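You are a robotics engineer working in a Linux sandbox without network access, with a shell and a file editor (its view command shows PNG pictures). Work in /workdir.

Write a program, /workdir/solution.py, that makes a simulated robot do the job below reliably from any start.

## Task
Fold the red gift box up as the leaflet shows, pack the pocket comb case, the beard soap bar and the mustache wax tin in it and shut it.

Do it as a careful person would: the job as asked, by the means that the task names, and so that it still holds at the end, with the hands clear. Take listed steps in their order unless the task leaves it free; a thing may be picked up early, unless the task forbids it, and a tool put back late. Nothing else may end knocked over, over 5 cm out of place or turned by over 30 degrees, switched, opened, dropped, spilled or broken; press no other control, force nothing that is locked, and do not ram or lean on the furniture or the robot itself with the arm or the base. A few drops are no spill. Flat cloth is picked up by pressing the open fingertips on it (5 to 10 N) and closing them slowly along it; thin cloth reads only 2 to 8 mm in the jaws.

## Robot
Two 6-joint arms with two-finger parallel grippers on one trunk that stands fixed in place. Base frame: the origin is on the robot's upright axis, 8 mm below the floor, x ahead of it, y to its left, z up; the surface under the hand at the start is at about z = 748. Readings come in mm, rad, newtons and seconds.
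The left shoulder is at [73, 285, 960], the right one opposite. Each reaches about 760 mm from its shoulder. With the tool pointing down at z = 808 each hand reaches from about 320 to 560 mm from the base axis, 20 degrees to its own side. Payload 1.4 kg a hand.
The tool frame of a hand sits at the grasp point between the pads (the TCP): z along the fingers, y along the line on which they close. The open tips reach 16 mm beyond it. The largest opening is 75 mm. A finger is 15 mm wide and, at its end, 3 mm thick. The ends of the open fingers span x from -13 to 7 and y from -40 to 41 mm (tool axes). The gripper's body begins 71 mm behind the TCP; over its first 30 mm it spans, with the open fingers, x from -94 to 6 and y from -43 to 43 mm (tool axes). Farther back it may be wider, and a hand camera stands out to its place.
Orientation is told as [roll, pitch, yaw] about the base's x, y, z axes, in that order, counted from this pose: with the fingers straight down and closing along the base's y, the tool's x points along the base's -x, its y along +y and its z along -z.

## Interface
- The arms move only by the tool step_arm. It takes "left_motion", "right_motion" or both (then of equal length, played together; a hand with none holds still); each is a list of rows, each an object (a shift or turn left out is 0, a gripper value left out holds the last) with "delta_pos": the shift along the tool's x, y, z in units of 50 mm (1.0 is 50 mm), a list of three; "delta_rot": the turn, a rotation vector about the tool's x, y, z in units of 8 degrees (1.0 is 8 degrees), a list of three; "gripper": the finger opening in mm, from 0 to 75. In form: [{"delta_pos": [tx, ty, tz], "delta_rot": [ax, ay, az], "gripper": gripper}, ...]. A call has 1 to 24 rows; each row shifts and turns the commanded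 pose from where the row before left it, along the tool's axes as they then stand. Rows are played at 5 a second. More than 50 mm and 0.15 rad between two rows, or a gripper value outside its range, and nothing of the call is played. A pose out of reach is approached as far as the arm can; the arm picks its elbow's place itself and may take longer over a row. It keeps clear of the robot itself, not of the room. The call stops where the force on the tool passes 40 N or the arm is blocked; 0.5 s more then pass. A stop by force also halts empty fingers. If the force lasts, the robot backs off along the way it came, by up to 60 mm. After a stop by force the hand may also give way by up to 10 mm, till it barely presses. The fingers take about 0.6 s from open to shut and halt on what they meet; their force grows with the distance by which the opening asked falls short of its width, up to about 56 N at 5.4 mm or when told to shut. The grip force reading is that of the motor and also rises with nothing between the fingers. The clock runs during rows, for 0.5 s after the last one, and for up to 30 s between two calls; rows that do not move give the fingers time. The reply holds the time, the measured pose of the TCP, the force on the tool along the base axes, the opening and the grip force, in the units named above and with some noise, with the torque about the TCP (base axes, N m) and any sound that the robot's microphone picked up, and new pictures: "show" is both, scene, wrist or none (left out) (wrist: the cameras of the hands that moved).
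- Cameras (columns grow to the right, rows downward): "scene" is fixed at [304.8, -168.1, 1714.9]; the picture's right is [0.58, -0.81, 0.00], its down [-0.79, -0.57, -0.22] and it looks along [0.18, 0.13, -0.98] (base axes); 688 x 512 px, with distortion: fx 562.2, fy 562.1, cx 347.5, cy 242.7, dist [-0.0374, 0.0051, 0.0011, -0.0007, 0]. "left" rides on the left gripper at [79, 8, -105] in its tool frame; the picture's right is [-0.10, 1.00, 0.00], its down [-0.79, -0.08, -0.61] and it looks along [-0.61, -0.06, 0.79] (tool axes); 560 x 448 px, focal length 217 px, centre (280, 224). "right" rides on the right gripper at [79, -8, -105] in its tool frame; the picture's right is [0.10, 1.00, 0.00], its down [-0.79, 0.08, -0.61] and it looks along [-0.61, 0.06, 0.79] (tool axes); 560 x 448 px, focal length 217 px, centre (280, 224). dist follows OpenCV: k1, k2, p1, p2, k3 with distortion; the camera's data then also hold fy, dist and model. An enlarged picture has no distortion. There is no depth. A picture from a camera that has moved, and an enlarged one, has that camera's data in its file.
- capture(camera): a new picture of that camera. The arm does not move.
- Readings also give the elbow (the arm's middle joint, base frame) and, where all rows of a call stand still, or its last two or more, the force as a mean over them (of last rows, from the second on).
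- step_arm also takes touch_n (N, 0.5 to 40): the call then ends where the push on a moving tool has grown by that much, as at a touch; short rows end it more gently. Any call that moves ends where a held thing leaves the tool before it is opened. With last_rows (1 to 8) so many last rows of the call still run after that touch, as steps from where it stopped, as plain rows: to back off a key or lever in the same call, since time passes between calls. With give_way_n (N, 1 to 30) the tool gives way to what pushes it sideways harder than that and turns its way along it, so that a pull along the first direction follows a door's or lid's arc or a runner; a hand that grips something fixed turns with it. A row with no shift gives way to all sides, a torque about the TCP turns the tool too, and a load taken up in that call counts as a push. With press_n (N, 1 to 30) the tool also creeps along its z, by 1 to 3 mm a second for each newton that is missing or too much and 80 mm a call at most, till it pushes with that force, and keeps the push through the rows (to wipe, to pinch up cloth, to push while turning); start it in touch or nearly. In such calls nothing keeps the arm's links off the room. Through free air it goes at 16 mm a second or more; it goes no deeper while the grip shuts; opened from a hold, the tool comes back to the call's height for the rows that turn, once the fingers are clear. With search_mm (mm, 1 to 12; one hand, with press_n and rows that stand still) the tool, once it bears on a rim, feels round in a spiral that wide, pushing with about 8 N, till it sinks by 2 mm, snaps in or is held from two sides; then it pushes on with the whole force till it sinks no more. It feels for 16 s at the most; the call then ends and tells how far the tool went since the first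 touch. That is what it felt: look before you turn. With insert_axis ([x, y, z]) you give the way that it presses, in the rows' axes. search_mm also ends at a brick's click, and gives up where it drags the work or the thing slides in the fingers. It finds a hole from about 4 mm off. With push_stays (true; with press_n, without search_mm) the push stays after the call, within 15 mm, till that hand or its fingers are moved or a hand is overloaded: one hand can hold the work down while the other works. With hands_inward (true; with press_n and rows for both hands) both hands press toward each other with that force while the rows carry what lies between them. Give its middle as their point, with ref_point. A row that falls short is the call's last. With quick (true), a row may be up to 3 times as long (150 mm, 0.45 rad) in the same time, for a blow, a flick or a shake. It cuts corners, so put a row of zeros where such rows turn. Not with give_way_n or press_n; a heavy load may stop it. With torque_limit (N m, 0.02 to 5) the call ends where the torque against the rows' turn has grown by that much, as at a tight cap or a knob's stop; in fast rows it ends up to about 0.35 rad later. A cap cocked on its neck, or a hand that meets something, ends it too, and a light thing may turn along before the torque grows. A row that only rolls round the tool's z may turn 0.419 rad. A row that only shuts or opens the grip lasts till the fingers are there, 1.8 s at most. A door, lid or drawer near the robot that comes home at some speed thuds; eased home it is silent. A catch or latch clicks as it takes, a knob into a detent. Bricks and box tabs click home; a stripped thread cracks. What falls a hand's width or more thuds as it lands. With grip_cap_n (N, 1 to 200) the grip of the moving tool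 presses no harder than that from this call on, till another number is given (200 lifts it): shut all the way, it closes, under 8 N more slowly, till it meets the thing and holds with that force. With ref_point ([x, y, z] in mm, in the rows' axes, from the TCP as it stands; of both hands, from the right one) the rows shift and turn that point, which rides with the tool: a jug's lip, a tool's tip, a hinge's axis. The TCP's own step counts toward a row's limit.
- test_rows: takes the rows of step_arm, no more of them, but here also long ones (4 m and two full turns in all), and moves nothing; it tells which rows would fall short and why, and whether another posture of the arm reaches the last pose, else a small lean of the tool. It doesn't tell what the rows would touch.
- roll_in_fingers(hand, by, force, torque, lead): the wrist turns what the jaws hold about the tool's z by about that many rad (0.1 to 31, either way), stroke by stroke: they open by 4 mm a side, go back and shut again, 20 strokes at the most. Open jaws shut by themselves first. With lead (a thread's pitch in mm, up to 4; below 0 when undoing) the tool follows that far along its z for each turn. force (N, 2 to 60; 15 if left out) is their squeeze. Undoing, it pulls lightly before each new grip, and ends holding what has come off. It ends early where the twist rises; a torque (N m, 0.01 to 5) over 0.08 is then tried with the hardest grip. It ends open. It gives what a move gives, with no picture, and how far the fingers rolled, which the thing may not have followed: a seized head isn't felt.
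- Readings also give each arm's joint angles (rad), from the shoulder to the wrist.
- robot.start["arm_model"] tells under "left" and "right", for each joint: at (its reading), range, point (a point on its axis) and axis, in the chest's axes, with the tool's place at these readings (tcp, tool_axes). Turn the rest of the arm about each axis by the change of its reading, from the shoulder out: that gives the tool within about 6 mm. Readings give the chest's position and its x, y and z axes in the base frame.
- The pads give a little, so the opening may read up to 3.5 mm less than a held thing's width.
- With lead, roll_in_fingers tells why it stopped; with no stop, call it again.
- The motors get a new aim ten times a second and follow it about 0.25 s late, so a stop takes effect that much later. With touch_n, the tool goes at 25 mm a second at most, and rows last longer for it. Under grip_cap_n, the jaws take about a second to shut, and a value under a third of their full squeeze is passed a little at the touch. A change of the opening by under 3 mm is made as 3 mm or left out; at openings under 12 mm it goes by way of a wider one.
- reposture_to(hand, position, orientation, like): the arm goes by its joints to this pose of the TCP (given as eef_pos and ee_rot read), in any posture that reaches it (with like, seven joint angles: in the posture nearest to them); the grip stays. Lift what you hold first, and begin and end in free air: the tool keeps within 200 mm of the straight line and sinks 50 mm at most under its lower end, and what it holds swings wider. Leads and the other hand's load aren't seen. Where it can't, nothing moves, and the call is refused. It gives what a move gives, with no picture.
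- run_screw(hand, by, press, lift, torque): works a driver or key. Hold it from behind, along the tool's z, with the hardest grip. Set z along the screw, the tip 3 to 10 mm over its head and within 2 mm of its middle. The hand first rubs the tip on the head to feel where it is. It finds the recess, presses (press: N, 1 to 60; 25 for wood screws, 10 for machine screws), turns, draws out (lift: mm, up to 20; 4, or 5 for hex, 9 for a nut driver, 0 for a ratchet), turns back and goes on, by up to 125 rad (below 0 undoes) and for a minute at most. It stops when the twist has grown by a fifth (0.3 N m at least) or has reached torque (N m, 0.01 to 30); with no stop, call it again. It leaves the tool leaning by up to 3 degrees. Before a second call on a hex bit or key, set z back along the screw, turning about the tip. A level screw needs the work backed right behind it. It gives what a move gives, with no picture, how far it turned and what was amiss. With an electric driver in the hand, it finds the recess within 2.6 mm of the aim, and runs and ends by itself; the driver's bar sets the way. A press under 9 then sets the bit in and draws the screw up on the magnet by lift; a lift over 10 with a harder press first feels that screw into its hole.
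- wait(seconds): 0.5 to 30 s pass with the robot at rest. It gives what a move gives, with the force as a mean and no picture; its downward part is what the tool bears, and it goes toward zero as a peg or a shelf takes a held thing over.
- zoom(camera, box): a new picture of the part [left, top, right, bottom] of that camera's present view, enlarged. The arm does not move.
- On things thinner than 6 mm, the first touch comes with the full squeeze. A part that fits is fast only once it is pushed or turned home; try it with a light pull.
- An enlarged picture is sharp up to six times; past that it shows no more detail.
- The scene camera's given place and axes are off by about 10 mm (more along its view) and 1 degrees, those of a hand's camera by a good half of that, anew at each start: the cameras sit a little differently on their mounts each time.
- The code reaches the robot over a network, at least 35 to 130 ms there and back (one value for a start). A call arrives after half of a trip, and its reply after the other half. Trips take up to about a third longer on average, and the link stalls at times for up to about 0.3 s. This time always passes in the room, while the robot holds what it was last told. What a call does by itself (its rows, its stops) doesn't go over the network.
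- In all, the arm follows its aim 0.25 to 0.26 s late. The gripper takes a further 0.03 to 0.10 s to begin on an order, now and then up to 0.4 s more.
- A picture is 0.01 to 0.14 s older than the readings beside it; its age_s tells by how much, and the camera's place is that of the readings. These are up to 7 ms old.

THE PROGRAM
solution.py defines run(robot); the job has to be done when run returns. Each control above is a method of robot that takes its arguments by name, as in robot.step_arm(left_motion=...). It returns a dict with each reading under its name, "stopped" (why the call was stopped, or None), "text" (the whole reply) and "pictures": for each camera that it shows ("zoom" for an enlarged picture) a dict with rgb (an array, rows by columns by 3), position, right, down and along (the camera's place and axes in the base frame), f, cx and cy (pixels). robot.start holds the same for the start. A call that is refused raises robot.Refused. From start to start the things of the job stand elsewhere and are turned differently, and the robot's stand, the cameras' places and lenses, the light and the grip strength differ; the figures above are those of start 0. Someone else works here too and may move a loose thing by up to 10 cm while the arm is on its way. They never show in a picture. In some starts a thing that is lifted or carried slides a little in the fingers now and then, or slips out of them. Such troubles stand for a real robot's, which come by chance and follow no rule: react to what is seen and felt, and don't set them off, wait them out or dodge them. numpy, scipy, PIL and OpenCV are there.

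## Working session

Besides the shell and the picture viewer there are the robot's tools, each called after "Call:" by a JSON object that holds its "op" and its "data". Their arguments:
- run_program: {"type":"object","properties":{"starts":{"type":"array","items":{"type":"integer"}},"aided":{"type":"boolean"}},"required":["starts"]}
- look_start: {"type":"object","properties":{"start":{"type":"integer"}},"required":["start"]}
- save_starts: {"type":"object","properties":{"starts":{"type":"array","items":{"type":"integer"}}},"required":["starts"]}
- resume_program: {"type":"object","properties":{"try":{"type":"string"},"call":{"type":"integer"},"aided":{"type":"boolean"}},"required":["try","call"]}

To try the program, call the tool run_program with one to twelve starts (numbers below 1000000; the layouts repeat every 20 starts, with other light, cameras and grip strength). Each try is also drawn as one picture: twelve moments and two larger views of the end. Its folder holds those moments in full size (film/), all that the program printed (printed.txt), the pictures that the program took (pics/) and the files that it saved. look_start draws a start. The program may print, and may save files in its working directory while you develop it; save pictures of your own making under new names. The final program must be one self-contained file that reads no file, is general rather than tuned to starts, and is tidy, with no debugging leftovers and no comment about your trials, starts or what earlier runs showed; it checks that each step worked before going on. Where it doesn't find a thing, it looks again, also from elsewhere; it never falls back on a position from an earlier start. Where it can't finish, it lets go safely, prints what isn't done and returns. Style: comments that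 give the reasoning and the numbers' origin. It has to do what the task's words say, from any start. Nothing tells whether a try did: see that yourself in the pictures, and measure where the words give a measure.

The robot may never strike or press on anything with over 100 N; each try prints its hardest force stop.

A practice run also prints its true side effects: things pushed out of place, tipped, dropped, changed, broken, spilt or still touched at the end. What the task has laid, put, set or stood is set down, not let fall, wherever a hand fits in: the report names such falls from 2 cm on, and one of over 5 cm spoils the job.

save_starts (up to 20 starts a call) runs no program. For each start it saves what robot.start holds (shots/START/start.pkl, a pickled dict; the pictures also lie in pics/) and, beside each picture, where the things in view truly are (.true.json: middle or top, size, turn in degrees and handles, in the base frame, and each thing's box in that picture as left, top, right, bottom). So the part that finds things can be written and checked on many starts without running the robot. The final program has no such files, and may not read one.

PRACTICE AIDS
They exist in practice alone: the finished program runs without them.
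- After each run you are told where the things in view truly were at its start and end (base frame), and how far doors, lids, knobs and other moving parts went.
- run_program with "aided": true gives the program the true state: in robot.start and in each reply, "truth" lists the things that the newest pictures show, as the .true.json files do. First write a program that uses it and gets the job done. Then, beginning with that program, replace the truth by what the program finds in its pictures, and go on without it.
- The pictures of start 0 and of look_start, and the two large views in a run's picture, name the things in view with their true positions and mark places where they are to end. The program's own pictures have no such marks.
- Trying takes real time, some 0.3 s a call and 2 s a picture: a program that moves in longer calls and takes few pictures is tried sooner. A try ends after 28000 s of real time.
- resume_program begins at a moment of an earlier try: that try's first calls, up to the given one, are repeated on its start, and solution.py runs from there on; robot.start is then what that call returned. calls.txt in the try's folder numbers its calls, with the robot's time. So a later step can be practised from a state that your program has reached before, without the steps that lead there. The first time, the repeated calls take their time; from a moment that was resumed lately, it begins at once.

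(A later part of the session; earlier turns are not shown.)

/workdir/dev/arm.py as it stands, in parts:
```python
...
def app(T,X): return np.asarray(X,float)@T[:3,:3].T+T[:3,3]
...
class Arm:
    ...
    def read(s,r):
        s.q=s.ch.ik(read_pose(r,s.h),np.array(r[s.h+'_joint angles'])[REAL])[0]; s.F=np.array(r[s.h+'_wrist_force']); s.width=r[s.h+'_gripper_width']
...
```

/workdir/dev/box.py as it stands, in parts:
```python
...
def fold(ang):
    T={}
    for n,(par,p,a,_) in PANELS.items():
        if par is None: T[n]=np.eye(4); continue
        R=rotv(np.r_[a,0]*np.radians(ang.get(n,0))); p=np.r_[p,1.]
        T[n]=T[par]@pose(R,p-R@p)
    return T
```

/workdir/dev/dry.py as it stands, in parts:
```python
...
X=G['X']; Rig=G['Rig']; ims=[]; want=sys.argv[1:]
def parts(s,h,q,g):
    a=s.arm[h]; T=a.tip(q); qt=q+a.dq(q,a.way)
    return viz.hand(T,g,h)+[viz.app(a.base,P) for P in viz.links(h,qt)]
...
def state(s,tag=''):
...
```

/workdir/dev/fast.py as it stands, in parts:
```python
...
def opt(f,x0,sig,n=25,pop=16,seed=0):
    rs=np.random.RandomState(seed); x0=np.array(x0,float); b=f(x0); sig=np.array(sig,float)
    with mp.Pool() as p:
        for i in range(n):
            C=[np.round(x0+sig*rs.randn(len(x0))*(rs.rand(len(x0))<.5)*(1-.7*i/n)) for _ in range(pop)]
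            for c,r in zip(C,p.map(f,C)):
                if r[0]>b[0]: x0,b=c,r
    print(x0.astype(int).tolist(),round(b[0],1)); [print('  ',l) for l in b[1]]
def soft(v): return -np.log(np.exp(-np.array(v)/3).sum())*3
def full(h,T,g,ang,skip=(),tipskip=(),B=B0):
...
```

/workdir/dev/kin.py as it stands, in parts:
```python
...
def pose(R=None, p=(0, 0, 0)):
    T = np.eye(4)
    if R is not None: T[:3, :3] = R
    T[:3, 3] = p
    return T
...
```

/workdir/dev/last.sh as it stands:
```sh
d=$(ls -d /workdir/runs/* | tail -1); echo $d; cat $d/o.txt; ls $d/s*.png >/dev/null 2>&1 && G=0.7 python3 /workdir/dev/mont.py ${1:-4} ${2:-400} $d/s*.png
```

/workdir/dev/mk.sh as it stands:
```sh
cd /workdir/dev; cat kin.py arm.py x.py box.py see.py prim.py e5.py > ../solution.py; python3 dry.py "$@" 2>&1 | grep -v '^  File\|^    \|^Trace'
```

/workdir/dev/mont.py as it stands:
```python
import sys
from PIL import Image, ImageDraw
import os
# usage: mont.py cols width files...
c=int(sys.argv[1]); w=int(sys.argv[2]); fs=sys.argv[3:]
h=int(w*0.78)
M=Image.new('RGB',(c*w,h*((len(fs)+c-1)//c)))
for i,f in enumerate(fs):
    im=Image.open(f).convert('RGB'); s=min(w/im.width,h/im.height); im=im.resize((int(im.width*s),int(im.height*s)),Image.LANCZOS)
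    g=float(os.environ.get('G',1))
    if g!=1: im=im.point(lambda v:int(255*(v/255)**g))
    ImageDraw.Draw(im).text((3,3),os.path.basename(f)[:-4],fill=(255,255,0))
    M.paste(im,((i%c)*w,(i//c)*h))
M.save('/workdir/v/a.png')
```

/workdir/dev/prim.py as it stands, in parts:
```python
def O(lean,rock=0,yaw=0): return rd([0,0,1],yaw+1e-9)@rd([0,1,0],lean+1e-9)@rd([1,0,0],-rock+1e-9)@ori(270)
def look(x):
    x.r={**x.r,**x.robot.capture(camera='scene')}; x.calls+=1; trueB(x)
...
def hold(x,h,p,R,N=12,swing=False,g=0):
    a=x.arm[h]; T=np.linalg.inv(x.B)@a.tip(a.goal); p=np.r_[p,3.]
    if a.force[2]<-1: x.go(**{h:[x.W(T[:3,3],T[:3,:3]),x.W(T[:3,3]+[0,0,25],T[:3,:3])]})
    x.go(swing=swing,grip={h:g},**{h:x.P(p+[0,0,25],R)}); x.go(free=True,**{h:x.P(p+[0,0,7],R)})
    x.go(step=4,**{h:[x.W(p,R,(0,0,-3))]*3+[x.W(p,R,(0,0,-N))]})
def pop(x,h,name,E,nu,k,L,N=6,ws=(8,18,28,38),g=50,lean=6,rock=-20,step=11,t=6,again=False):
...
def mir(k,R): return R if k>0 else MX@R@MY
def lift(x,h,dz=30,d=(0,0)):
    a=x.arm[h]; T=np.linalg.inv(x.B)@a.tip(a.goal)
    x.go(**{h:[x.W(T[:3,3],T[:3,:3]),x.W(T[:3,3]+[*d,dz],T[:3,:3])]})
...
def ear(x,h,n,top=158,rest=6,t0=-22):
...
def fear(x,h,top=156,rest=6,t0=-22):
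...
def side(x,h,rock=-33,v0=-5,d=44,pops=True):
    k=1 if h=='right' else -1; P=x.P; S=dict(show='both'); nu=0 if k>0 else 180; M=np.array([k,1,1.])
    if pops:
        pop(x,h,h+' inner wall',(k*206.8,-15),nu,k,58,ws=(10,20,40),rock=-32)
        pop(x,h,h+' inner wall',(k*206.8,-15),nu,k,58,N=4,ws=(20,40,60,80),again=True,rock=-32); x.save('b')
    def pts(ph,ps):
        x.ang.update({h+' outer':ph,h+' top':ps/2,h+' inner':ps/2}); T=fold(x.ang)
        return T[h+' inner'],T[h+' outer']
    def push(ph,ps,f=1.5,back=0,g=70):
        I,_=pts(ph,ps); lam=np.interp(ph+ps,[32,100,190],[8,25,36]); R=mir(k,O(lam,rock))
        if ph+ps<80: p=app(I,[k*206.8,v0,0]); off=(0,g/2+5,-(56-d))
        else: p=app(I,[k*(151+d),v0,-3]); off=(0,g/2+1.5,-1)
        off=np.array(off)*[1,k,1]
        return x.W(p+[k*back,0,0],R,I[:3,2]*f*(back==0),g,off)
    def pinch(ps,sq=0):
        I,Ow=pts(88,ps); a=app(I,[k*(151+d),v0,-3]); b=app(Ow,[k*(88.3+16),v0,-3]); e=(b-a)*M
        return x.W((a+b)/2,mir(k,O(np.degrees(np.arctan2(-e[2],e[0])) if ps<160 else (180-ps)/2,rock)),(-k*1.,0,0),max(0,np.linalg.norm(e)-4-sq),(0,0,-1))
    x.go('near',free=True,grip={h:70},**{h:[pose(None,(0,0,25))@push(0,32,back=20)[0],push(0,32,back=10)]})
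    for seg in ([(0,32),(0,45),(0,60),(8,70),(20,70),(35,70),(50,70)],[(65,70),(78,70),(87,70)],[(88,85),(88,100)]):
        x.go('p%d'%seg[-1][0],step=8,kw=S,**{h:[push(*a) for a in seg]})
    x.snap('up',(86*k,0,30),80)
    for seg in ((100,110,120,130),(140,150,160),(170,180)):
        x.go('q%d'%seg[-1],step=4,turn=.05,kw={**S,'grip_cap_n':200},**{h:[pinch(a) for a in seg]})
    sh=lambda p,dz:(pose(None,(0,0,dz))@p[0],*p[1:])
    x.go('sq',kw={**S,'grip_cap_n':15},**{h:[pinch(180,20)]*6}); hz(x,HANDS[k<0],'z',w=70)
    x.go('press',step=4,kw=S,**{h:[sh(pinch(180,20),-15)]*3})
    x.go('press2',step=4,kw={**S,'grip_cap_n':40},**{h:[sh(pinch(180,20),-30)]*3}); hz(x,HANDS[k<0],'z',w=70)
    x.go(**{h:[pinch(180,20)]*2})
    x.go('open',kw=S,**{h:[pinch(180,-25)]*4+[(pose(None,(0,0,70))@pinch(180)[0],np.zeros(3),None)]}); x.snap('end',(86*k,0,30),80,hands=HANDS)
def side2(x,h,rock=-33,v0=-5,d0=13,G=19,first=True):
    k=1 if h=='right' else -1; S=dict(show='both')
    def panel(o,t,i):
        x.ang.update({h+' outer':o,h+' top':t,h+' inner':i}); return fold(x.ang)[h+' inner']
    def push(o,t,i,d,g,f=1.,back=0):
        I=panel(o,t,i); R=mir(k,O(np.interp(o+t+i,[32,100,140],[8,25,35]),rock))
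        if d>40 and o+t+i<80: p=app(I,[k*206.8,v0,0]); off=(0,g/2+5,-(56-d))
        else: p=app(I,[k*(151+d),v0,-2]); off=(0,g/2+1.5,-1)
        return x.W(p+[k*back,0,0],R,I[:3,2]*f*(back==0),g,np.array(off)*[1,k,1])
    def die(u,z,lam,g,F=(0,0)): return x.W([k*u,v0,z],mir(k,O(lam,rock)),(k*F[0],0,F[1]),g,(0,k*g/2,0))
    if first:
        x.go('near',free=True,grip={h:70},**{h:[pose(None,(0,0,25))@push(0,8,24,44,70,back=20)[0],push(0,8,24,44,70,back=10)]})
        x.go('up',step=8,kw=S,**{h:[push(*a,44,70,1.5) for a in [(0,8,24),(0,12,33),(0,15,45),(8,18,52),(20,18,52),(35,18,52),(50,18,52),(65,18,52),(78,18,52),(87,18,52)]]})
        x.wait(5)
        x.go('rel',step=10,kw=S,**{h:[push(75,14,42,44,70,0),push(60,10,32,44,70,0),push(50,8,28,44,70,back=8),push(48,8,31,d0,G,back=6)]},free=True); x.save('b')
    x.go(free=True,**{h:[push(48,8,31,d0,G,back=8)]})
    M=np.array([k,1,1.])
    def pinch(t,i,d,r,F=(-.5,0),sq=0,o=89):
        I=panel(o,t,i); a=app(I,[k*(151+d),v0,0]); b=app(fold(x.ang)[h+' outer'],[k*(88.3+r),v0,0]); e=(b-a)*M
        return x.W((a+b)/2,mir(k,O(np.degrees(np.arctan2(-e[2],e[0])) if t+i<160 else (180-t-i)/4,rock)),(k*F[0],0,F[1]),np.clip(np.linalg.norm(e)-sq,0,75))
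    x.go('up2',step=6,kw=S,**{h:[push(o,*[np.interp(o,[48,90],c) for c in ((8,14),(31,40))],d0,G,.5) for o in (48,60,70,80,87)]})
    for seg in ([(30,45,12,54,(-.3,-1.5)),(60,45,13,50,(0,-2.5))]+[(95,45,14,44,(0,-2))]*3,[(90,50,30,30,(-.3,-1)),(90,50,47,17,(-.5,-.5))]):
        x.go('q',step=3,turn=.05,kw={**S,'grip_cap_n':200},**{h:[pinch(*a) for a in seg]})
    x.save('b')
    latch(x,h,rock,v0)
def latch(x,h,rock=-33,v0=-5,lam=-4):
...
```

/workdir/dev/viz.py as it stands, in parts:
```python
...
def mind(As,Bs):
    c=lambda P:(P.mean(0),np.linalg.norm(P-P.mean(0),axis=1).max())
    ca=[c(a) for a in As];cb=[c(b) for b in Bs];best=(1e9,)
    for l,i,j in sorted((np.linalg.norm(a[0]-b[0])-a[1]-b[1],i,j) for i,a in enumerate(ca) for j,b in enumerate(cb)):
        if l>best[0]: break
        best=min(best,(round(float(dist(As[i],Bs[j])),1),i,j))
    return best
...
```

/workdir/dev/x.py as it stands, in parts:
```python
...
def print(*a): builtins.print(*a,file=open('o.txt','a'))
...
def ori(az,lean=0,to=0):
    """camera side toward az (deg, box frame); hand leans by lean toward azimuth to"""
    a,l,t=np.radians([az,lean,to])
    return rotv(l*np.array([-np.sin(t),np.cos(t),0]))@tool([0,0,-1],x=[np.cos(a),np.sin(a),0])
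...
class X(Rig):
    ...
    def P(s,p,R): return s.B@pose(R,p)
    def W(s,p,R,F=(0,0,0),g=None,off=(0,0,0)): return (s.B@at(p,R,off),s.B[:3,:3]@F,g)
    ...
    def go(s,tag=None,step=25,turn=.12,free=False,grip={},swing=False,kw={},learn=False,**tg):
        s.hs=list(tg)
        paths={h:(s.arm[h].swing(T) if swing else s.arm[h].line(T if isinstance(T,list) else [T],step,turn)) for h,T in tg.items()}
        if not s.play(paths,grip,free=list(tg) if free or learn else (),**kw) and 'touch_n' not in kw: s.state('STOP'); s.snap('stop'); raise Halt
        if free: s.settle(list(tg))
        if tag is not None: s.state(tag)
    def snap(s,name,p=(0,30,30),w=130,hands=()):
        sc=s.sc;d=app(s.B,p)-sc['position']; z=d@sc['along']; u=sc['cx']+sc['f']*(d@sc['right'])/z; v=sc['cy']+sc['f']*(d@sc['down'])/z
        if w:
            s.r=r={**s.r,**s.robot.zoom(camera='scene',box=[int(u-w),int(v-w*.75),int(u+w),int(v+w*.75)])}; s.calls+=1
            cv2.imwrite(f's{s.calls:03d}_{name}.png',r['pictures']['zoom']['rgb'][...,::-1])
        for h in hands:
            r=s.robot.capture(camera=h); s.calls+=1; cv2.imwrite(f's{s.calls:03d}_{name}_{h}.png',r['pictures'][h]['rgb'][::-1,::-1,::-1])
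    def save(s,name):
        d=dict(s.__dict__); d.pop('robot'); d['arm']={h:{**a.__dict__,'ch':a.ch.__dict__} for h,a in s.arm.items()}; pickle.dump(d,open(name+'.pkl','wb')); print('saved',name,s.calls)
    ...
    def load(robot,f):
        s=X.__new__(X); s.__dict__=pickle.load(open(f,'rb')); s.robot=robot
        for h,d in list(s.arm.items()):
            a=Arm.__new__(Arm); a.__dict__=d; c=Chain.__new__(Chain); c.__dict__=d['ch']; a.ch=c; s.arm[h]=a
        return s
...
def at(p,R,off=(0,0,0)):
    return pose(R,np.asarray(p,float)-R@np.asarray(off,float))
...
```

```bash
cd /workdir/dev; cat >> prim.py <<'E'
def sidepops(x,h):
    k=1 if h=='right' else -1; nu=0 if k>0 else 180
    pop(x,h,h+' inner wall',(k*206.8,-15),nu,k,58,ws=(10,20,40),rock=-32)
    pop(x,h,h+' inner wall',(k*206.8,-15),nu,k,58,N=4,ws=(20,40,60,80),again=True,rock=-32)
E
cat > e5.py <<'E'
def run(robot):
    x=X.load(robot,'/workdir/runs/053_start2/a.pkl'); P=x.P; RH=ori(171,28,198)
    hold(x,'right',(178,0),mir(-1,ori(180,40,180)),14,True,70); lift(x,'left',60,(-40,0)); look(x); x.state()
    ear(x,'left','back'); x.go(left=P([-200,-40,70],mir(-1,ori(320,45,350)))); look(x); x.state()
    fear(x,'left'); x.go(left=P([-230,-60,70],mir(-1,ori(340,30,350)))); look(x); x.state(); x.save('a'); x.snap('a')
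    lift(x,'right',80); x.go(right=P([48,-7,75],mir(-1,RH)),grip=dict(right=0)); hold(x,'right',(48,-7),mir(-1,RH),12); look(x); x.state()
    sidepops(x,'left'); side2(x,'left'); x.save('c'); x.snap('c')
E
sh mk.sh
```

```text
   WARN rows 9 joint (27, 'l6') gap (309.0, 2, 6) body 147 low 25 tip -2
 rows 9 joint (27, 'l6') gap (309.0, 2, 6) body 147 low 25 tip -2 r0:right inner=1
at rows 3 joint (36, 'l5') gap (286.0, 4, 6) body 156 low 25 tip 12 l0:left back ear=8 r0:right inner=1
backmid rows 13 joint (37, 'l5') gap (261.0, 4, 4) body 78 low 20 tip 7 l4:left back ear=1 l0:left outer=8 r0:right inner=1
backtop rows 8 joint (25, 'l4') gap (202.7, 11, 2) body 73 low 12 tip 6 l8:left front ear=2 l4:left back ear=1 r0:right inner=1
rel rows 17 joint (26, 'l4') gap (225.3, 4, 4) body 70 low 15 tip 6 r0:right inner=1
 rows 11 joint (38, 'l3') gap (331.4, 4, 2) body 67 low 25 tip 36 r0:right inner=1
at rows 6 joint (11, 'l3') gap (252.9, 6, 2) body 49 low 25 tip 9 r0:right inner=1
one rows 13 joint (15, 'l3') gap (221.9, 6, 2) body 73 low 22 tip 6 l5:left front ear=0 l4:left outer=6 r0:right inner=1
re rows 11 joint (26, 'l3') gap (242.9, 6, 2) body 86 low 23 tip 6 l0:left front ear=8 l0:left outer=7 r0:right inner=1
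mid rows 7 joint (33, 'l3') gap (226.1, 6, 2) body 106 low 23 tip 7 l4:front=6 l0:left front ear=1 l0:left outer=7 r0:right inner=1
top rows 12 joint (46, 'l3') gap (190.2, 2, 2) body 127 low 23 tip 7 l4:front=1 l0:left front ear=2 r0:right inner=1
rel rows 21 joint (41, 'l6') gap (203.2, 6, 2) body 121 low 23 tip 7 r0:right inner=1
 rows 4 joint (41, 'l3') gap (329.3, 6, 2) body 99 low 25 tip 54 r0:right inner=1
 rows 7 joint (50, 'r3') gap (197.0, 7, 3) body 99 low 51 tip 99 r2:front=8 r12:tuck=4 r2:right front ear=0
near rows 5 joint (29, 'l3') gap (192.6, 6, 6) body 50 low 51 tip 6 r2:front=7 r12:tuck=4 r2:right front ear=0
up rows 28 joint (29, 'l3') gap (52.7, 4, 6) body 45 low 51 tip 9 l4:left inner=2 r2:front=7 r12:tuck=4 r2:right front ear=0
rel rows 16 joint (32, 'l3') gap (67.6, 4, 6) body 47 low 51 tip 48 l5:left inner=5 r2:front=7 r12:tuck=4 r2:right front ear=0
up2 rows 13 joint (31, 'l3') gap (85.5, 4, 6) body 47 low 51 tip 50 l0:left outer=6 l0:left top=6 l4:left inner=2 r2:front=7 r12:tuck=4 r2:right front ear=0
q rows 16 joint (29, 'l3') gap (63.6, 6, 2) body 46 low 51 tip 99 l0:left front ear=4 l0:left outer=1 l0:left top=5 l4:left inner=2 r2:front=7 r12:tuck=4 r2:right front ear=0
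q rows 10 joint (43, 'l3') gap (37.4, 6, 7) body 46 low 51 tip 14 l0:left front ear=4 l0:left back ear=6 l0:left outer=2 l0:left top=8 l4:left inner=2 r2:front=7 r12:tuck=4 r2:right front ear=0
f rows 6 joint (48, 'l3') gap (22.2, 12, 12) body 46 low 51 tip 9 l1:left front ear=3 l0:left back ear=4 l1:left outer=0 l2:left top=1 l4:left inner=0 r2:front=7 r12:tuck=4 r2:right front ear=0
f rows 4 joint (55, 'l3') gap (24.2, 12, 12) body 46 low 51 tip 10 l1:left front ear=3 l0:left back ear=4 l1:left outer=0 l2:left top=1 l4:left inner=0 r2:front=7 r12:tuck=4 r2:right front ear=0
f rows 4 joint (55, 'l3') gap (26.2, 12, 12) body 46 low 51 tip 10 l1:left front ear=3 l0:left back ear=4 l1:left outer=0 l2:left top=1 l4:left inner=0 r2:front=7 r12:tuck=4 r2:right front ear=0
f rows 4 joint (54, 'l3') gap (28.2, 12, 12) body 46 low 51 tip 10 l1:left front ear=3 l0:left back ear=4 l1:left outer=0 l2:left top=1 l4:left inner=0 r2:front=7 r12:tuck=4 r2:right front ear=0
sq rows 6 joint (51, 'l3') gap (29.9, 12, 12) body 46 low 51 tip 11 l5:left front ear=0 l4:left back ear=1 l0:left outer=0 l2:left top=1 l5:left inner=0 r2:front=7 r12:tuck=4 r2:right front ear=0
c2 rows 5 joint (51, 'l3') gap (40.4, 12, 12) body 46 low 51 tip 11 l5:left front ear=0 l4:left back ear=1 l0:left outer=0 l2:left top=1 l5:left inner=0 r2:front=7 r12:tuck=4 r2:right front ear=0
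dn rows 4 joint (51, 'l3') gap (40.5, 12, 12) body 46 low 51 tip 99 l2:front=9 l4:left front ear=0 l4:left back ear=1 l0:left outer=0 l2:left top=0 l5:left inner=0 r2:front=7 r12:tuck=4 r2:right front ear=0
dn rows 4 joint (51, 'l3') gap (40.6, 12, 12) body 46 low 50 tip 99 l2:front=7 l5:left front ear=0 l4:left back ear=1 l0:left outer=0 l2:left top=1 l5:left inner=0 r2:front=7 r12:tuck=4 r2:right front ear=0
dn rows 4 joint (51, 'l3') gap (40.8, 12, 12) body 46 low 47 tip 99 l2:front=6 l4:left front ear=0 l4:left back ear=0 l0:left outer=0 l2:left top=1 l5:left inner=0 r2:front=7 r12:tuck=4 r2:right front ear=0
open rows 5 joint (51, 'l3') gap (40.5, 12, 12) body 46 low 51 tip 8 l4:left front ear=7 l4:left back ear=8 l0:left outer=7 l1:left top=9 l4:left inner=0 r2:front=7 r12:tuck=4 r2:right front ear=0
up rows 3 joint (52, 'l3') gap (58.7, 6, 3) body 64 low 51 tip 81 r2:front=7 r12:tuck=4 r2:right front ear=0
```

```bash
cd /workdir/dev; sed -i 's/48,-7/43,-7/g' e5.py; sh mk.sh | cut -c1-150 | sed -n '14,16p;21p'
```

```text
 rows 4 joint (41, 'l3') gap (329.3, 6, 2) body 99 low 25 tip 54 r0:right inner=1
 rows 7 joint (51, 'r3') gap (192.4, 6, 3) body 99 low 51 tip 99 r2:front=8 r12:tuck=5 r2:right front ear=2
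near rows 5 joint (29, 'l3') gap (187.7, 6, 6) body 50 low 51 tip 6 r2:front=7 r12:tuck=5 r2:right front ear=2
q rows 10 joint (43, 'l3') gap (32.5, 6, 7) body 46 low 51 tip 14 l0:left front ear=4 l0:left back ear=6 l0:left outer=2 l0:left top=8 l4:left inner=2
```

Call:
{"op": "resume_program", "data": {"try": "053_start2", "call": 191, "aided": true}}

```text
start 2: the program crashed; ended at 493 s after 78 calls; force stops 0; side effects: gift box is still touched; gift box left side is still touched; gift box left inner is still touched; picture: runs/071_start2/film.png
truly, at the start (base frame, mm): red gift box middle [294.0, -11.0, 740.0], turned -96.0 degrees; pocket comb case middle [451.0, -274.0, 747.0], turned 103.0 degrees; red gift box inside top [298.0, -12.0, 741.0], turned -96.0 degrees; beard soap bar middle [376.0, -442.0, 749.0], turned -41.0 degrees; mustache wax tin middle [416.0, 338.0, 748.0], turned 178.0 degrees; red gift box front wall middle [210.0, -2.0, 740.0], turned to 0.0 degrees (shut 90.0, open 0.0); red gift box left outer wall middle [306.0, 106.0, 740.0], turned to -0.0 degrees (shut 90.0, open 0.0); red gift box left front ear middle [223.0, 107.0, 740.0], turned to -0.0 degrees (shut 90.0, open 0.0); red gift box left wall top middle [310.0, 137.0, 740.0], turned to 0.0 degrees (shut 90.0, open 0.0); red gift box right wall top middle [279.0, -159.0, 740.0], turned to 0.0 degrees (shut 90.0, open 0.0); red gift box right inner wall middle [276.0, -190.0, 740.0], turned to 0.0 degrees (shut 90.0, open 0.0); red gift box back wall middle [379.0, -20.0, 740.0], turned to -0.0 degrees (shut 90.0, open 0.0); red gift box right outer wall middle [282.0, -128.0, 740.0], turned to -0.0 degrees (shut 90.0, open 0.0); red gift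 box left back ear middle [389.0, 90.0, 740.0], turned to 0.0 degrees (shut 90.0, open 0.0); red gift box left inner wall middle [313.0, 167.0, 740.0], turned to 0.0 degrees (shut 90.0, open 0.0); red gift box right back ear middle [366.0, -130.0, 740.0], turned to 0.0 degrees (shut 90.0, open 0.0)
truly, at the end (base frame, mm): red gift box middle [390.0, -2.0, 740.0], turned -90.0 degrees; pocket comb case middle [451.0, -274.0, 747.0], turned 103.0 degrees; red gift box inside top [394.0, -2.0, 741.0], turned -90.0 degrees; beard soap bar middle [376.0, -442.0, 749.0], turned -41.0 degrees; mustache wax tin middle [416.0, 338.0, 748.0], turned 178.0 degrees; red gift box left inner wall middle [390.0, 78.0, 771.0], turned to 95.5 degrees (shut 90.0, open 0.0); red gift box left outer wall middle [389.0, 87.0, 770.0], turned to 90.2 degrees (shut 90.0, open 0.0); red gift box left front ear middle [357.0, 83.0, 769.0], turned to 91.6 degrees (shut 90.0, open 0.0); red gift box left wall top middle [390.0, 84.0, 799.0], turned to 76.8 degrees (shut 90.0, open 0.0); red gift box right front ear middle [358.0, -86.0, 769.0], turned to 92.8 degrees (shut 90.0, open 0.0); red gift box left back ear middle [423.0, 84.0, 769.0], turned to 91.6 degrees (shut 90.0, open 0.0); red gift box right back ear middle [424.0, -85.0, 769.0], turned to 94.7 degrees (shut 90.0, open 0.0); red gift box right outer wall middle [391.0, -119.0, 740.0], turned to 0.0 degrees (shut 90.0, open 0.0); red gift box front wall middle [333.0, -2.0, 769.0], turned to 88.0 degrees (shut 90.0, open 0.0); red gift box back wall middle [448.0, -1.0, 769.0], turned to 86.0 degrees (shut 90.0, open 0.0); red gift box right wall top middle [391.0, -150.0, 740.0], turned to -0.1 degrees (shut 90.0, open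 0.0)
truly, parts that move: red gift box front wall turns from 90 (shut) to 0 (open) degrees: 0 at the start, 0 to 154 on the way, 88 at the end; red gift box left outer wall turns from 90 (shut) to 0 (open) degrees: -0 at the start, -0.7 to 90.5 on the way, 90.2 at the end; red gift box left front ear turns from 90 (shut) to 0 (open) degrees: -0 at the start, -31.7 to 156.7 on the way, 91.6 at the end; red gift box left wall top turns from 90 (shut) to 0 (open) degrees: 0 at the start, -0.2 to 89.7 on the way, 76.8 at the end; red gift box right wall top turns from 90 (shut) to 0 (open) degrees: 0 at the start, -0.1 to 0.6 on the way, -0.1 at the end; red gift box right inner wall turns from 90 (shut) to 0 (open) degrees: 0 at the start, 0 to 0.2 on the way, 0.1 at the end; red gift box back wall turns from 90 (shut) to 0 (open) degrees: -0 at the start, -0 to 158.8 on the way, 86 at the end; red gift box right outer wall turns from 90 (shut) to 0 (open) degrees: -0 at the start, -0.4 to 0.3 on the way, 0 at the end
Traceback (most recent call last):
  File "solution.py", line 600, in run
    sidepops(x,'left'); side2(x,'left'); x.save('c'); x.snap('c')
                        ~~~~~^^^^^^^^^^
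  File "solution.py", line 580, in side2
    latch(x,h,rock,v0)
    ~~~~~^^^^^^^^^^^^^
  File "solution.py", line 585, in latch
    for g in (20,15,10): x.go('f',step=2,turn=.05,kw={**S,'grip_cap_n':18},**{h:[jaw(15,lam,g)]*3})
                         ~~~~^^^^^^^^^^^^^^^^^^^^^^^^^^^^^^^^^^^^^^^^^^^^^^^^^^^^^^^^^^^^^^^^^^^^^^
  File "solution.py", line 189, in go
    if not s.play(paths,grip,free=list(tg) if free or learn else (),**kw) and 'touch_n' not in kw: s.state('STOP'); s.snap('stop'); raise Halt
                                                                                                                                    ^^^^^^^^^^
<run_path>.Halt
```

```bash
cd /workdir; sh dev/last.sh 3 500
```

```text
/workdir/runs/071_start2
200  L[-215.6   -0.2   64.3] g70 F[ 0 -1 -1] box[0 0 1] y-89 t0 Lfe=-15 Rbe=95 Rfe=93 Rlg=-2 bw=87 fw=88
205 at L[-116.8   93.9   14.6] g0 F[ 0  1 -1] box[0 0 1] y-89 t0 Lbe=-25 Rbe=95 Rfe=93 bw=87 fw=88
206 backmid L[-90.7  12.2  10.3] g0 F[0 1 2] box[0 0 1] y-89 t0 Lbe=88 Lfe=-15 Rbe=95 Rfe=93 bw=87 fw=88
207 backtop L[-48.1  38.7  12.7] g0 F[0 0 1] box[0 0 1] y-89 t0 Lbe=156 Lfe=-15 Rfe=93 bw=86 fw=88
208 held L[-47.5  39.5  12.9] g0 F[-1  0  1] box[0 0 1] y-89 t0 Lbe=158 Lfe=-15 Rfe=93 bw=86 fw=88
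209 rel L[-156.9   12.1   28.8] g0 F[ 0  0 -1] box[0 0 1] y-89 t0 Lbe=93 Lfe=-15 Rbe=95 Rfe=93 bw=86 fw=88
211  L[-202.5  -34.1   73.7] g0 F[ 0  2 -1] box[0 0 1] y-89 t0 Lfe=-15 Rbe=95 Rfe=93 Rlg=-2 bw=86 fw=88
214 at L[-117.4  -84.2   14.3] g0 F[-1  0  0] box[0 0 1] y-89 t0 Lbe=93 Lfe=-15 Rbe=95 Rfe=93 bw=86 fw=88
215 one L[-85.5 -12.9  12.7] g0 F[ 0 -1  1] box[0 0 1] y-89 t0 Lbe=93 Lfe=99 Rbe=95 Rfe=93 bw=86 fw=92
216 re L[-121.9  -63.4   15.1] g50 F[ 1 -1  1] box[0 0 1] y-89 t0 Lbe=93 Lfe=49 Rbe=95 Rfe=93 bw=86 fw=91
217 mid L[-84.3 -35.1  13.3] g50 F[-1 -2  0] box[0 0 1] y-89 t0 Lbe=93 Lfe=99 Rbe=95 Rfe=93 bw=86 fw=91
218 top L[-50.  -47.3  11.8] g22 F[1 1 0] box[0 1 1] y-89 t0 Lbe=93 Lfe=157 Rbe=95 Rfe=93 bw=86 fw=90
219 held L[-50.  -47.3  11.8] g22 F[0 1 0] box[0 1 1] y-89 t0 Lbe=93 Lfe=157 Rbe=95 Rfe=93 bw=86 fw=90
220 rel L[-158.8  -36.6   32.1] g50 F[ 0  0 -1] box[0 1 1] y-89 t0 Lbe=93 Lfe=92 Rbe=95 Rfe=93 bw=86 fw=88
222  L[-230.   -59.9   73.1] g50 F[ 0 -1 -2] box[0 0 1] y-89 t0 Lfe=92 Rbe=95 Rfe=93 Rlg=-2 bw=86 fw=88
saved a 222
230  R[ 44.5 -12.4   2.5] g0 F[ 0 -1 14] box[0 0 1] y-89 t0 Rbe=95 Rfe=93 Rlg=-2 bw=86 fw=88
239 held L[-171.   -14.1   40.4] g50 F[-4  0  1] box[0 1 1] y-89 t0 Lbe=93 Lfe=92 Liw=21 Lwt=15 Rbe=95 Rfe=93 bw=86 fw=88
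left inner wall 6 | [ 4.  -0.1] 0 [-11.7  34.9] 20 [ 7.2 27.5] 7
248 held L[-141.4  -16.2   56.3] g50 F[-2  0  0] box[0 1 1] y-89 t0 Lbe=93 Lfe=92 Liw=51 Low=5 Lwt=18 Rbe=95 Rfe=93 bw=86 fw=88
left inner wall 4 | [ 2.3 -0.2] 7 [-40.9  51.2] 50 [ 7.  28.5] 27
254 near L[-248.4    3.3   15.7] g69 F[0 1 1] box[0 1 1] y-89 t0 Liw=27 Lwt=7 Rbe=95 Rfe=93 Rlg=-2 bw=86 fw=88
256 up L[-79.9  -5.1  62.5] g69 F[-1 -1  2] box[0 1 1] y-89 t0 Lbe=93 Lfe=92 Liw=59 Low=85 Lwt=17 Rbe=95 Rfe=93 bw=86 fw=88
259 rel L[-148.9   -4.7   55.9] g19 F[-1  0  0] box[0 1 1] y-89 t0 Lbe=93 Lfe=92 Liw=32 Low=47 Lwt=7 Rbe=95 Rfe=93 bw=86 fw=88
saved b 259
261 up2 L[-92.9  -2.1  68.1] g19 F[0 0 1] box[0 1 1] y-89 t0 Lbe=93 Lfe=92 Liw=32 Low=90 Lwt=8 Rbe=95 Rfe=93 bw=86 fw=88
262 q L[-80.9  -1.5  50.8] g16 F[-1 -1  3] box[0 1 1] y-89 t0 Lbe=93 Lfe=93 Liw=69 Low=90 Lwt=72 Rbe=95 Rfe=93 bw=86 fw=88
263 q L[-69.9  -2.6  24.3] g37 F[-2 -1  1] box[0 1 1] y-89 t0 Lbe=90 Lfe=92 Liw=66 Low=90 Lwt=75 Rbe=95 Rfe=93 bw=86 fw=88
saved b 263
264 f L[-77.4  -1.9  17.7] g24 F[-1 -1  2] box[0 1 1] y-89 t0 Lbe=91 Lfe=92 Liw=72 Low=90 Lwt=90 Rbe=95 Rfe=93 bw=86 fw=88
265 f L[-78.8  -2.3  17.2] g19 F[0 0 1] box[0 1 1] y-89 t0 Lbe=92 Lfe=93 Liw=81 Low=90 Lwt=86 Rbe=95 Rfe=93 bw=86 fw=88
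  !! 266 ['stopped in row 4 (left hand): the held thing left the tool; the commanded pose is now the measured one']
  !! 267 ['right hand out of reach, approached as far as the arm can: row 1 (row 1: the arm would meet the other arm; short by 47.0 mm and 0.14 rad)', 'stopped in row 1 (left hand): the held thing left the tool; the commanded pose is now the measured one']
  !! 268 ['right hand out of reach, approached as far as the arm can: row 1 (row 1: the arm would meet the other arm; short by 47.0 mm and 0.14 rad)']
268 STOP L[-80.8  -1.7  17.4] g14 F[0 0 0] box[1 1 1] y-90 t0 Lbe=92 Lfe=92 Liw=96 Low=90 Lwt=77 Rbe=95 Rfe=93 bw=86 fw=88
```

```bash
cd /workdir/dev; python3 - <<'E'
s=open('prim.py').read()
s=s.replace("push(48,8,31,d0,G,back=6)]},free=True); x.save('b')\n","push(48,8,31,d0,G,back=12)]},free=True); return\n")
s=s.replace("    x.save('b')\n    latch(x,h,rock,v0)","    latch(x,h,rock,v0)")
s+='''def wallhold(x,h,N=12,v0=-5,rock=-33,z=30):
    k=1 if h=='right' else -1; R=mir(k,O(0,rock)); Q=lambda z,g,n=0:x.W([k*85.5,v0,z],R,(0,0,-n),g)
    x.go(free=True,**{h:[Q(80,26)]}); x.go(free=True,step=12,**{h:[Q(z,26)]})
    x.go('wh',kw=dict(grip_cap_n=20),**{h:[Q(z,0)]*6+[Q(z,0,N)]})
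'''
open('prim.py','w').write(s)
E
cat > e5.py <<'E'
def run(robot):
    x=X.load(robot,'/workdir/runs/071_start2/a.pkl'); P=x.P; RH=ori(171,28,198)
    lift(x,'right',80); x.go(right=P([36,-7,75],mir(-1,RH)),grip=dict(right=0)); hold(x,'right',(36,-7),mir(-1,RH),12); look(x); x.state()
    sidepops(x,'left'); side2(x,'left')
    lift(x,'right',75); x.go(right=P([178,0,75],mir(-1,ori(180,40,180)))); hold(x,'right',(178,0),mir(-1,ori(180,40,180)),12,False,70); look(x)
    side2(x,'left',first=False); look(x); x.save('a')
    wallhold(x,'left'); lift(x,'right',40,(30,0)); look(x)
    sidepops(x,'right'); side2(x,'right'); look(x); side2(x,'right',first=False); x.save('b'); x.snap('c')
E
sh mk.sh | cut -c1-170 | grep -v '^f \|^dn'
```

```text
 rows 7 joint (52, 'r3') gap (188.0, 6, 3) body 101 low 51 tip 99 r3:front=8 r12:tuck=6 r3:right front ear=7
near rows 5 joint (30, 'l3') gap (180.7, 6, 6) body 52 low 51 tip 6 r2:front=8 r12:tuck=6 r3:right front ear=7
up rows 28 joint (30, 'l3') gap (41.5, 4, 6) body 47 low 51 tip 9 l4:left inner=2 r2:front=8 r12:tuck=6 r3:right front ear=7
rel rows 16 joint (32, 'l3') gap (56.3, 4, 6) body 48 low 51 tip 48 r2:front=8 r12:tuck=6 r3:right front ear=7
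up2 rows 13 joint (32, 'l3') gap (240.6, 4, 2) body 49 low 25 tip 50 l0:left outer=6 l0:left top=6 l4:left inner=2 r0:right inner=1
q rows 16 joint (30, 'l3') gap (214.0, 8, 2) body 47 low 25 tip 99 l0:left front ear=4 l0:left outer=1 l0:left top=5 l4:left inner=2 r0:right inner=1
q rows 10 joint (43, 'l3') gap (193.0, 6, 2) body 47 low 25 tip 14 l0:left front ear=4 l0:left back ear=6 l0:left outer=2 l0:left top=8 l4:left inner=2 r0:right inner=1
sq rows 6 joint (51, 'l3') gap (178.6, 12, 8) body 47 low 25 tip 11 l5:left front ear=0 l4:left back ear=1 l0:left outer=0 l2:left top=1 l5:left inner=0 r0:right inner=1
c2 rows 5 joint (51, 'l3') gap (193.3, 12, 8) body 47 low 25 tip 11 l5:left front ear=0 l4:left back ear=1 l0:left outer=0 l2:left top=1 l5:left inner=0 r0:right inner=1
open rows 5 joint (51, 'l3') gap (192.0, 12, 8) body 47 low 25 tip 8 l4:left front ear=7 l4:left back ear=8 l0:left outer=7 l1:left top=9 l4:left inner=0 r0:right inner=1
up rows 3 joint (52, 'l3') gap (203.0, 8, 2) body 65 low 25 tip 81 r0:right inner=1
wh rows 10 joint (52, 'l3') gap (198.6, 8, 2) body 47 low 25 tip 26 l4:left front ear=0 l4:left back ear=2 l0:left outer=0 l1:left top=0 l4:left inner=0 r0:right inner=1
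near rows 5 joint (26, 'r3') gap (232.2, 12, 3) body 47 low 51 tip 6 l5:left front ear=0 l4:left back ear=2 l0:left outer=0 l1:left top=0 l4:left inner=0
up rows 28 joint (25, 'r3') gap (98.0, 8, 0) body 47 low 53 tip 9 l5:left front ear=0 l4:left back ear=2 l0:left outer=0 l1:left top=0 l4:left inner=0 r0:right inner=2
rel rows 16 joint (27, 'r3') gap (114.0, 12, 2) body 47 low 71 tip 48 l5:left front ear=0 l4:left back ear=2 l0:left outer=0 l1:left top=0 l4:left inner=0
up2 rows 13 joint (27, 'r3') gap (130.5, 8, 0) body 47 low 71 tip 50 l5:left front ear=0 l4:left back ear=2 l0:left outer=0 l1:left top=0 l4:left inner=0 r4:right outer=6
q rows 16 joint (25, 'r3') gap (72.3, 12, 12) body 47 low 71 tip 99 l5:left front ear=0 l4:left back ear=2 l0:left outer=0 l1:left top=0 l4:left inner=0 r4:right front ea
q rows 10 joint (38, 'r3') gap (41.9, 12, 12) body 47 low 58 tip 14 l5:left front ear=0 l4:left back ear=2 l0:left outer=0 l1:left top=0 l4:left inner=0 r4:right front ea
   WARN rows 6 joint (42, 'r3') gap (7.4, 12, 12) body 47 low 55 tip 9
   WARN rows 4 joint (49, 'r3') gap (9.1, 12, 12) body 47 low 55 tip 10
   WARN rows 4 joint (49, 'r3') gap (10.9, 12, 12) body 47 low 55 tip 10
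   WARN rows 4 joint (48, 'r3') gap (12.8, 12, 12) body 47 low 55 tip 10
   WARN rows 6 joint (45, 'r3') gap (14.3, 12, 12) body 47 low 55 tip 11
sq rows 6 joint (45, 'r3') gap (14.3, 12, 12) body 47 low 55 tip 11 l5:left front ear=0 l4:left back ear=2 l0:left outer=0 l1:left top=0 l4:left inner=0 r0:right front ea
c2 rows 5 joint (45, 'r3') gap (24.8, 12, 12) body 47 low 56 tip 11 l5:left front ear=0 l4:left back ear=2 l0:left outer=0 l1:left top=0 l4:left inner=0 r0:right front ea
open rows 5 joint (45, 'r3') gap (25.8, 12, 12) body 47 low 53 tip 8 l5:left front ear=0 l4:left back ear=2 l0:left outer=0 l1:left top=0 l4:left inner=0 r0:right front e
up rows 3 joint (46, 'r3') gap (44.2, 12, 12) body 47 low 71 tip 81 l5:left front ear=0 l4:left back ear=2 l0:left outer=0 l1:left top=0 l4:left inner=0
```

```bash
cd /workdir/dev; cat > r7.py <<'E'
from fast import *
ang={'front':88,'back':88,'left outer':90,'left top':90,'left inner':90,'left front ear':90,'left back ear':90}
oth=[parts('right',at([89.5,-5,15],O(l,r),(0,-g/2,0)),g)[0] for l,r,g in ((-4,-33,25),)]
for v0,z,rock,lean in itertools.product((-5,-20,-30),(42,),(-48,-33,-20,-10),(0,8)):
    T=pose(mir(-1,O(lean,rock)),(-85.5,v0,z)); P,d,cl=full('left',T,8,ang,skip=('left outer','left top','left inner','left front ear','left back ear'))
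    print(v0,z,rock,lean,{k:int(v) for k,v in d.items()},cl,[mind(P,o) for o in oth])
E
python3 r7.py
```

```text
-5 42 -48 0 {'jm': 36, 'body': 33, 'low': 43} (15.3, '1:front') [(25.6, 12, 12)]
-5 42 -48 8 {'jm': 31, 'body': 33, 'low': 40} (15.4, '1:front') [(44.2, 12, 12)]
-5 42 -33 0 {'jm': 49, 'body': 46, 'low': 82} (9.9, '6:tuck') [(12.9, 12, 12)]
-5 42 -33 8 {'jm': 43, 'body': 45, 'low': 79} (9.4, '6:tuck') [(39.0, 12, 12)]
-5 42 -20 0 {'jm': 62, 'body': 75, 'low': 93} (1.2, '2:left wing') [(35.7, 12, 12)]
-5 42 -20 8 {'jm': 56, 'body': 73, 'low': 93} (1.0, '6:left wing') [(59.8, 12, 12)]
-5 42 -10 0 {'jm': 52, 'body': 96, 'low': 96} (-13.5, '12:tuck') [(51.6, 12, 12)]
-5 42 -10 8 {'jm': 59, 'body': 94, 'low': 97} (-9.9, '8:left wing') [(66.8, 8, 12)]
-20 42 -48 0 {'jm': 34, 'body': 18, 'low': 43} (5.3, '1:front') [(35.5, 12, 12)]
-20 42 -48 8 {'jm': 29, 'body': 18, 'low': 40} (5.3, '5:front') [(53.7, 12, 12)]
-20 42 -33 0 {'jm': 46, 'body': 31, 'low': 82} (15.0, '0:front') [(6.9, 12, 12)]
-20 42 -33 8 {'jm': 40, 'body': 30, 'low': 79} (15.0, '0:front') [(34.5, 12, 12)]
-20 42 -20 0 {'jm': 59, 'body': 60, 'low': 93} (4.8, '2:left wing') [(27.2, 12, 12)]
-20 42 -20 8 {'jm': 53, 'body': 60, 'low': 93} (5.1, '2:left wing') [(52.0, 12, 12)]
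-20 42 -10 0 {'jm': 54, 'body': 82, 'low': 96} (-7.3, '12:tuck') [(44.0, 12, 12)]
-20 42 -10 8 {'jm': 61, 'body': 80, 'low': 97} (-2.8, '12:tuck') [(65.5, 8, 12)]
-30 42 -48 0 {'jm': 32, 'body': 8, 'low': 43} (-1.4, '5:front') [(41.7, 12, 12)]
-30 42 -48 8 {'jm': 27, 'body': 8, 'low': 40} (-0.9, '5:front') [(60.2, 8, 12)]
-30 42 -33 0 {'jm': 44, 'body': 21, 'low': 82} (6.6, '0:front') [(9.6, 12, 12)]
-30 42 -33 8 {'jm': 38, 'body': 20, 'low': 79} (6.6, '0:front') [(35.6, 12, 12)]
-30 42 -20 0 {'jm': 56, 'body': 51, 'low': 93} (7.7, '2:left wing') [(21.4, 12, 12)]
-30 42 -20 8 {'jm': 50, 'body': 50, 'low': 93} (7.9, '6:lid') [(46.8, 12, 12)]
-30 42 -10 0 {'jm': 54, 'body': 72, 'low': 96} (-0.6, '12:tuck') [(38.6, 12, 12)]
-30 42 -10 8 {'jm': 61, 'body': 71, 'low': 97} (2.9, '2:left wing') [(62.1, 12, 12)]
```

```bash
cd /workdir/dev; cat > r7.py <<'E'
from fast import *
ang={'front':88,'back':87,'left outer':90,'left top':90,'left inner':90,'left front ear':90,'left back ear':90}
def others(rock,v0,lam):
    o=[parts('right',at([89.5,v0,15],O(lam,rock),(0,-12.5,0)),25)[0]]
    I=fold({'right outer':87,'right top':18,'right inner':52})['right inner']
    o.append(parts('right',at(app(I,[195,v0,-2]),O(35,rock),(0,36.5,-1)),70)[0])
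    o.append(parts('right',pose(O(8,rock),(70,v0,24)),37)[0])
    return o
def f(p):
    u,v,az,lean,to,rock,v0=p
    T=pose(ori(az,lean,to),(u,v,3)); P,d,cl=full('left',T,0,ang); gs=[mind(P,o) for o in others(rock,v0,-4)]
    return soft([d['jm'],d['body'],d['low'],cl[0]*1.5+2]+[(g[0]-20)*.7 for g in gs])-.1*abs(rock+33)-.1*abs(v0+5)-.1*abs(v+12),[d,cl,gs]
opt(f,(-38,-7,171,28,198,-33,-5),(6,6,10,5,12,0,0),n=20)
opt(f,(-20,-10,171,42,190,-33,-5),(6,6,10,5,12,0,0),n=20)
opt(f,(-55,-10,270,36,240,-33,-5),(6,6,10,5,12,0,0),n=20)
E
time python3 r7.py
```

```text
[-27, -13, 180, 37, 186, -33, -5] 2.7
   {'jm': np.float64(54.524030877823755), 'body': np.float64(150.44720315053797), 'low': np.float64(33.60550507321409)}
   (3.1, '7:left inner')
   [(26.2, 6, 8), (54.4, 6, 0), (32.6, 6, 3)]
[-25, -12, 181, 39, 186, -33, -5] 2.9
   {'jm': np.float64(53.709565888491795), 'body': np.float64(151.02968047316892), 'low': np.float64(28.260823938810063)}
   (2.3, '7:left inner')
   [(27.3, 6, 8), (56.4, 6, 0), (34.2, 6, 3)]
[-32, -17, 281, 23, 225, -33, -5] 3.9
   {'jm': np.float64(56.92228684068024), 'body': np.float64(57.76087013180836), 'low': np.float64(54.74914509298594)}
   (2.2, '6:lid')
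   [(32.0, 12, 12), (68.8, 8, 0), (46.0, 8, 2)]
real	0m27.660s
user	0m53.071s
sys	0m0.130s
```

```bash
cd /workdir/dev; python3 - <<'E'
s=open('prim.py').read()
s=s[:s.index('def wallhold')]
s+='''def tophold(x,h,N=10,v0=-10):
    k=1 if h=='right' else -1; R=mir(k,O(72,-10)); Q=lambda z,n=0,u=70:x.W([k*u,v0,z],R,(0,0,-n),0)
    x.go(**{h:[Q(100,u=80)]}); x.go(free=True,**{h:[Q(68)]})
    x.go('th',step=4,**{h:[Q(60,3)]*3+[Q(60,N)]})
'''
open('prim.py','w').write(s)
E
cat > e5.py <<'E'
def run(robot):
    x=X.load(robot,'/workdir/runs/071_start2/a.pkl'); P=x.P; RH=ori(171,28,198)
    lift(x,'right',80); x.go(right=P([36,-7,75],mir(-1,RH)),grip=dict(right=0)); hold(x,'right',(36,-7),mir(-1,RH),12); look(x); x.state()
    sidepops(x,'left'); side2(x,'left')
    lift(x,'right',75); x.go(right=P([178,0,75],mir(-1,ori(180,40,180)))); hold(x,'right',(178,0),mir(-1,ori(180,40,180)),12,False,70); look(x)
    side2(x,'left',first=False); look(x); x.save('a')
    x.go(left=P([-36,-7,80],RH),grip=dict(left=0)); hold(x,'left',(-36,-7),RH,12); lift(x,'right',40,(30,0)); look(x)
    sidepops(x,'right'); side2(x,'right'); lift(x,'left',85); tophold(x,'left'); look(x); x.save('b'); side2(x,'right',first=False); x.save('c'); x.snap('c')
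E
sh mk.sh | cut -c1-170 | grep -v '^f \|^dn' | tail -12
```

```text
up rows 3 joint (52, 'l3') gap (203.0, 8, 2) body 65 low 25 tip 81 r0:right inner=1
near rows 5 joint (26, 'r3') gap (180.7, 2, 2) body 58 low 46 tip 6 l7:front=8 l12:tuck=8 l6:left front ear=7 l7:left top=5 l4:left inner=0
up rows 28 joint (25, 'r3') gap (41.5, 2, 0) body 51 low 46 tip 9 l7:front=8 l12:tuck=8 l6:left front ear=7 l7:left top=5 l4:left inner=0 r0:right inner=2
rel rows 16 joint (27, 'r3') gap (56.3, 2, 0) body 53 low 46 tip 48 l7:front=8 l12:tuck=8 l6:left front ear=7 l7:left top=5 l4:left inner=0
th rows 7 joint (28, 'l5') gap (210.4, 4, 0) body 53 low 45 tip 99 l0:left front ear=8 l0:left outer=5 l0:left top=1 l0:left inner=3 l6:left wing=5
up2 rows 13 joint (27, 'r3') gap (147.0, 4, 0) body 52 low 45 tip 50 l0:left front ear=8 l0:left outer=5 l0:left top=1 l0:left inner=3 l6:left wing=5 r4:right outer=6 r4:
q rows 16 joint (25, 'r3') gap (136.8, 4, 0) body 51 low 45 tip 99 l0:left front ear=8 l0:left outer=5 l0:left top=1 l0:left inner=3 l6:left wing=5 r4:right front ear=4 r
q rows 10 joint (38, 'r3') gap (110.1, 4, 2) body 49 low 45 tip 14 l0:left front ear=8 l0:left outer=5 l0:left top=1 l0:left inner=3 l6:left wing=5 r4:right front ear=4 r
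sq rows 6 joint (45, 'r3') gap (112.3, 4, 8) body 49 low 45 tip 11 l0:left front ear=8 l0:left outer=5 l0:left top=1 l0:left inner=3 l6:left wing=5 r0:right front ear=0 r
c2 rows 5 joint (45, 'r3') gap (118.7, 4, 8) body 49 low 45 tip 11 l0:left front ear=8 l0:left outer=5 l0:left top=1 l0:left inner=3 l6:left wing=5 r0:right front ear=0 r
open rows 5 joint (45, 'r3') gap (117.8, 4, 8) body 49 low 45 tip 8 l0:left front ear=8 l0:left outer=5 l0:left top=1 l0:left inner=3 l6:left wing=5 r0:right front ear=7 
up rows 3 joint (46, 'r3') gap (141.4, 4, 0) body 66 low 45 tip 81 l0:left front ear=8 l0:left outer=5 l0:left top=1 l0:left inner=3 l6:left wing=5
```

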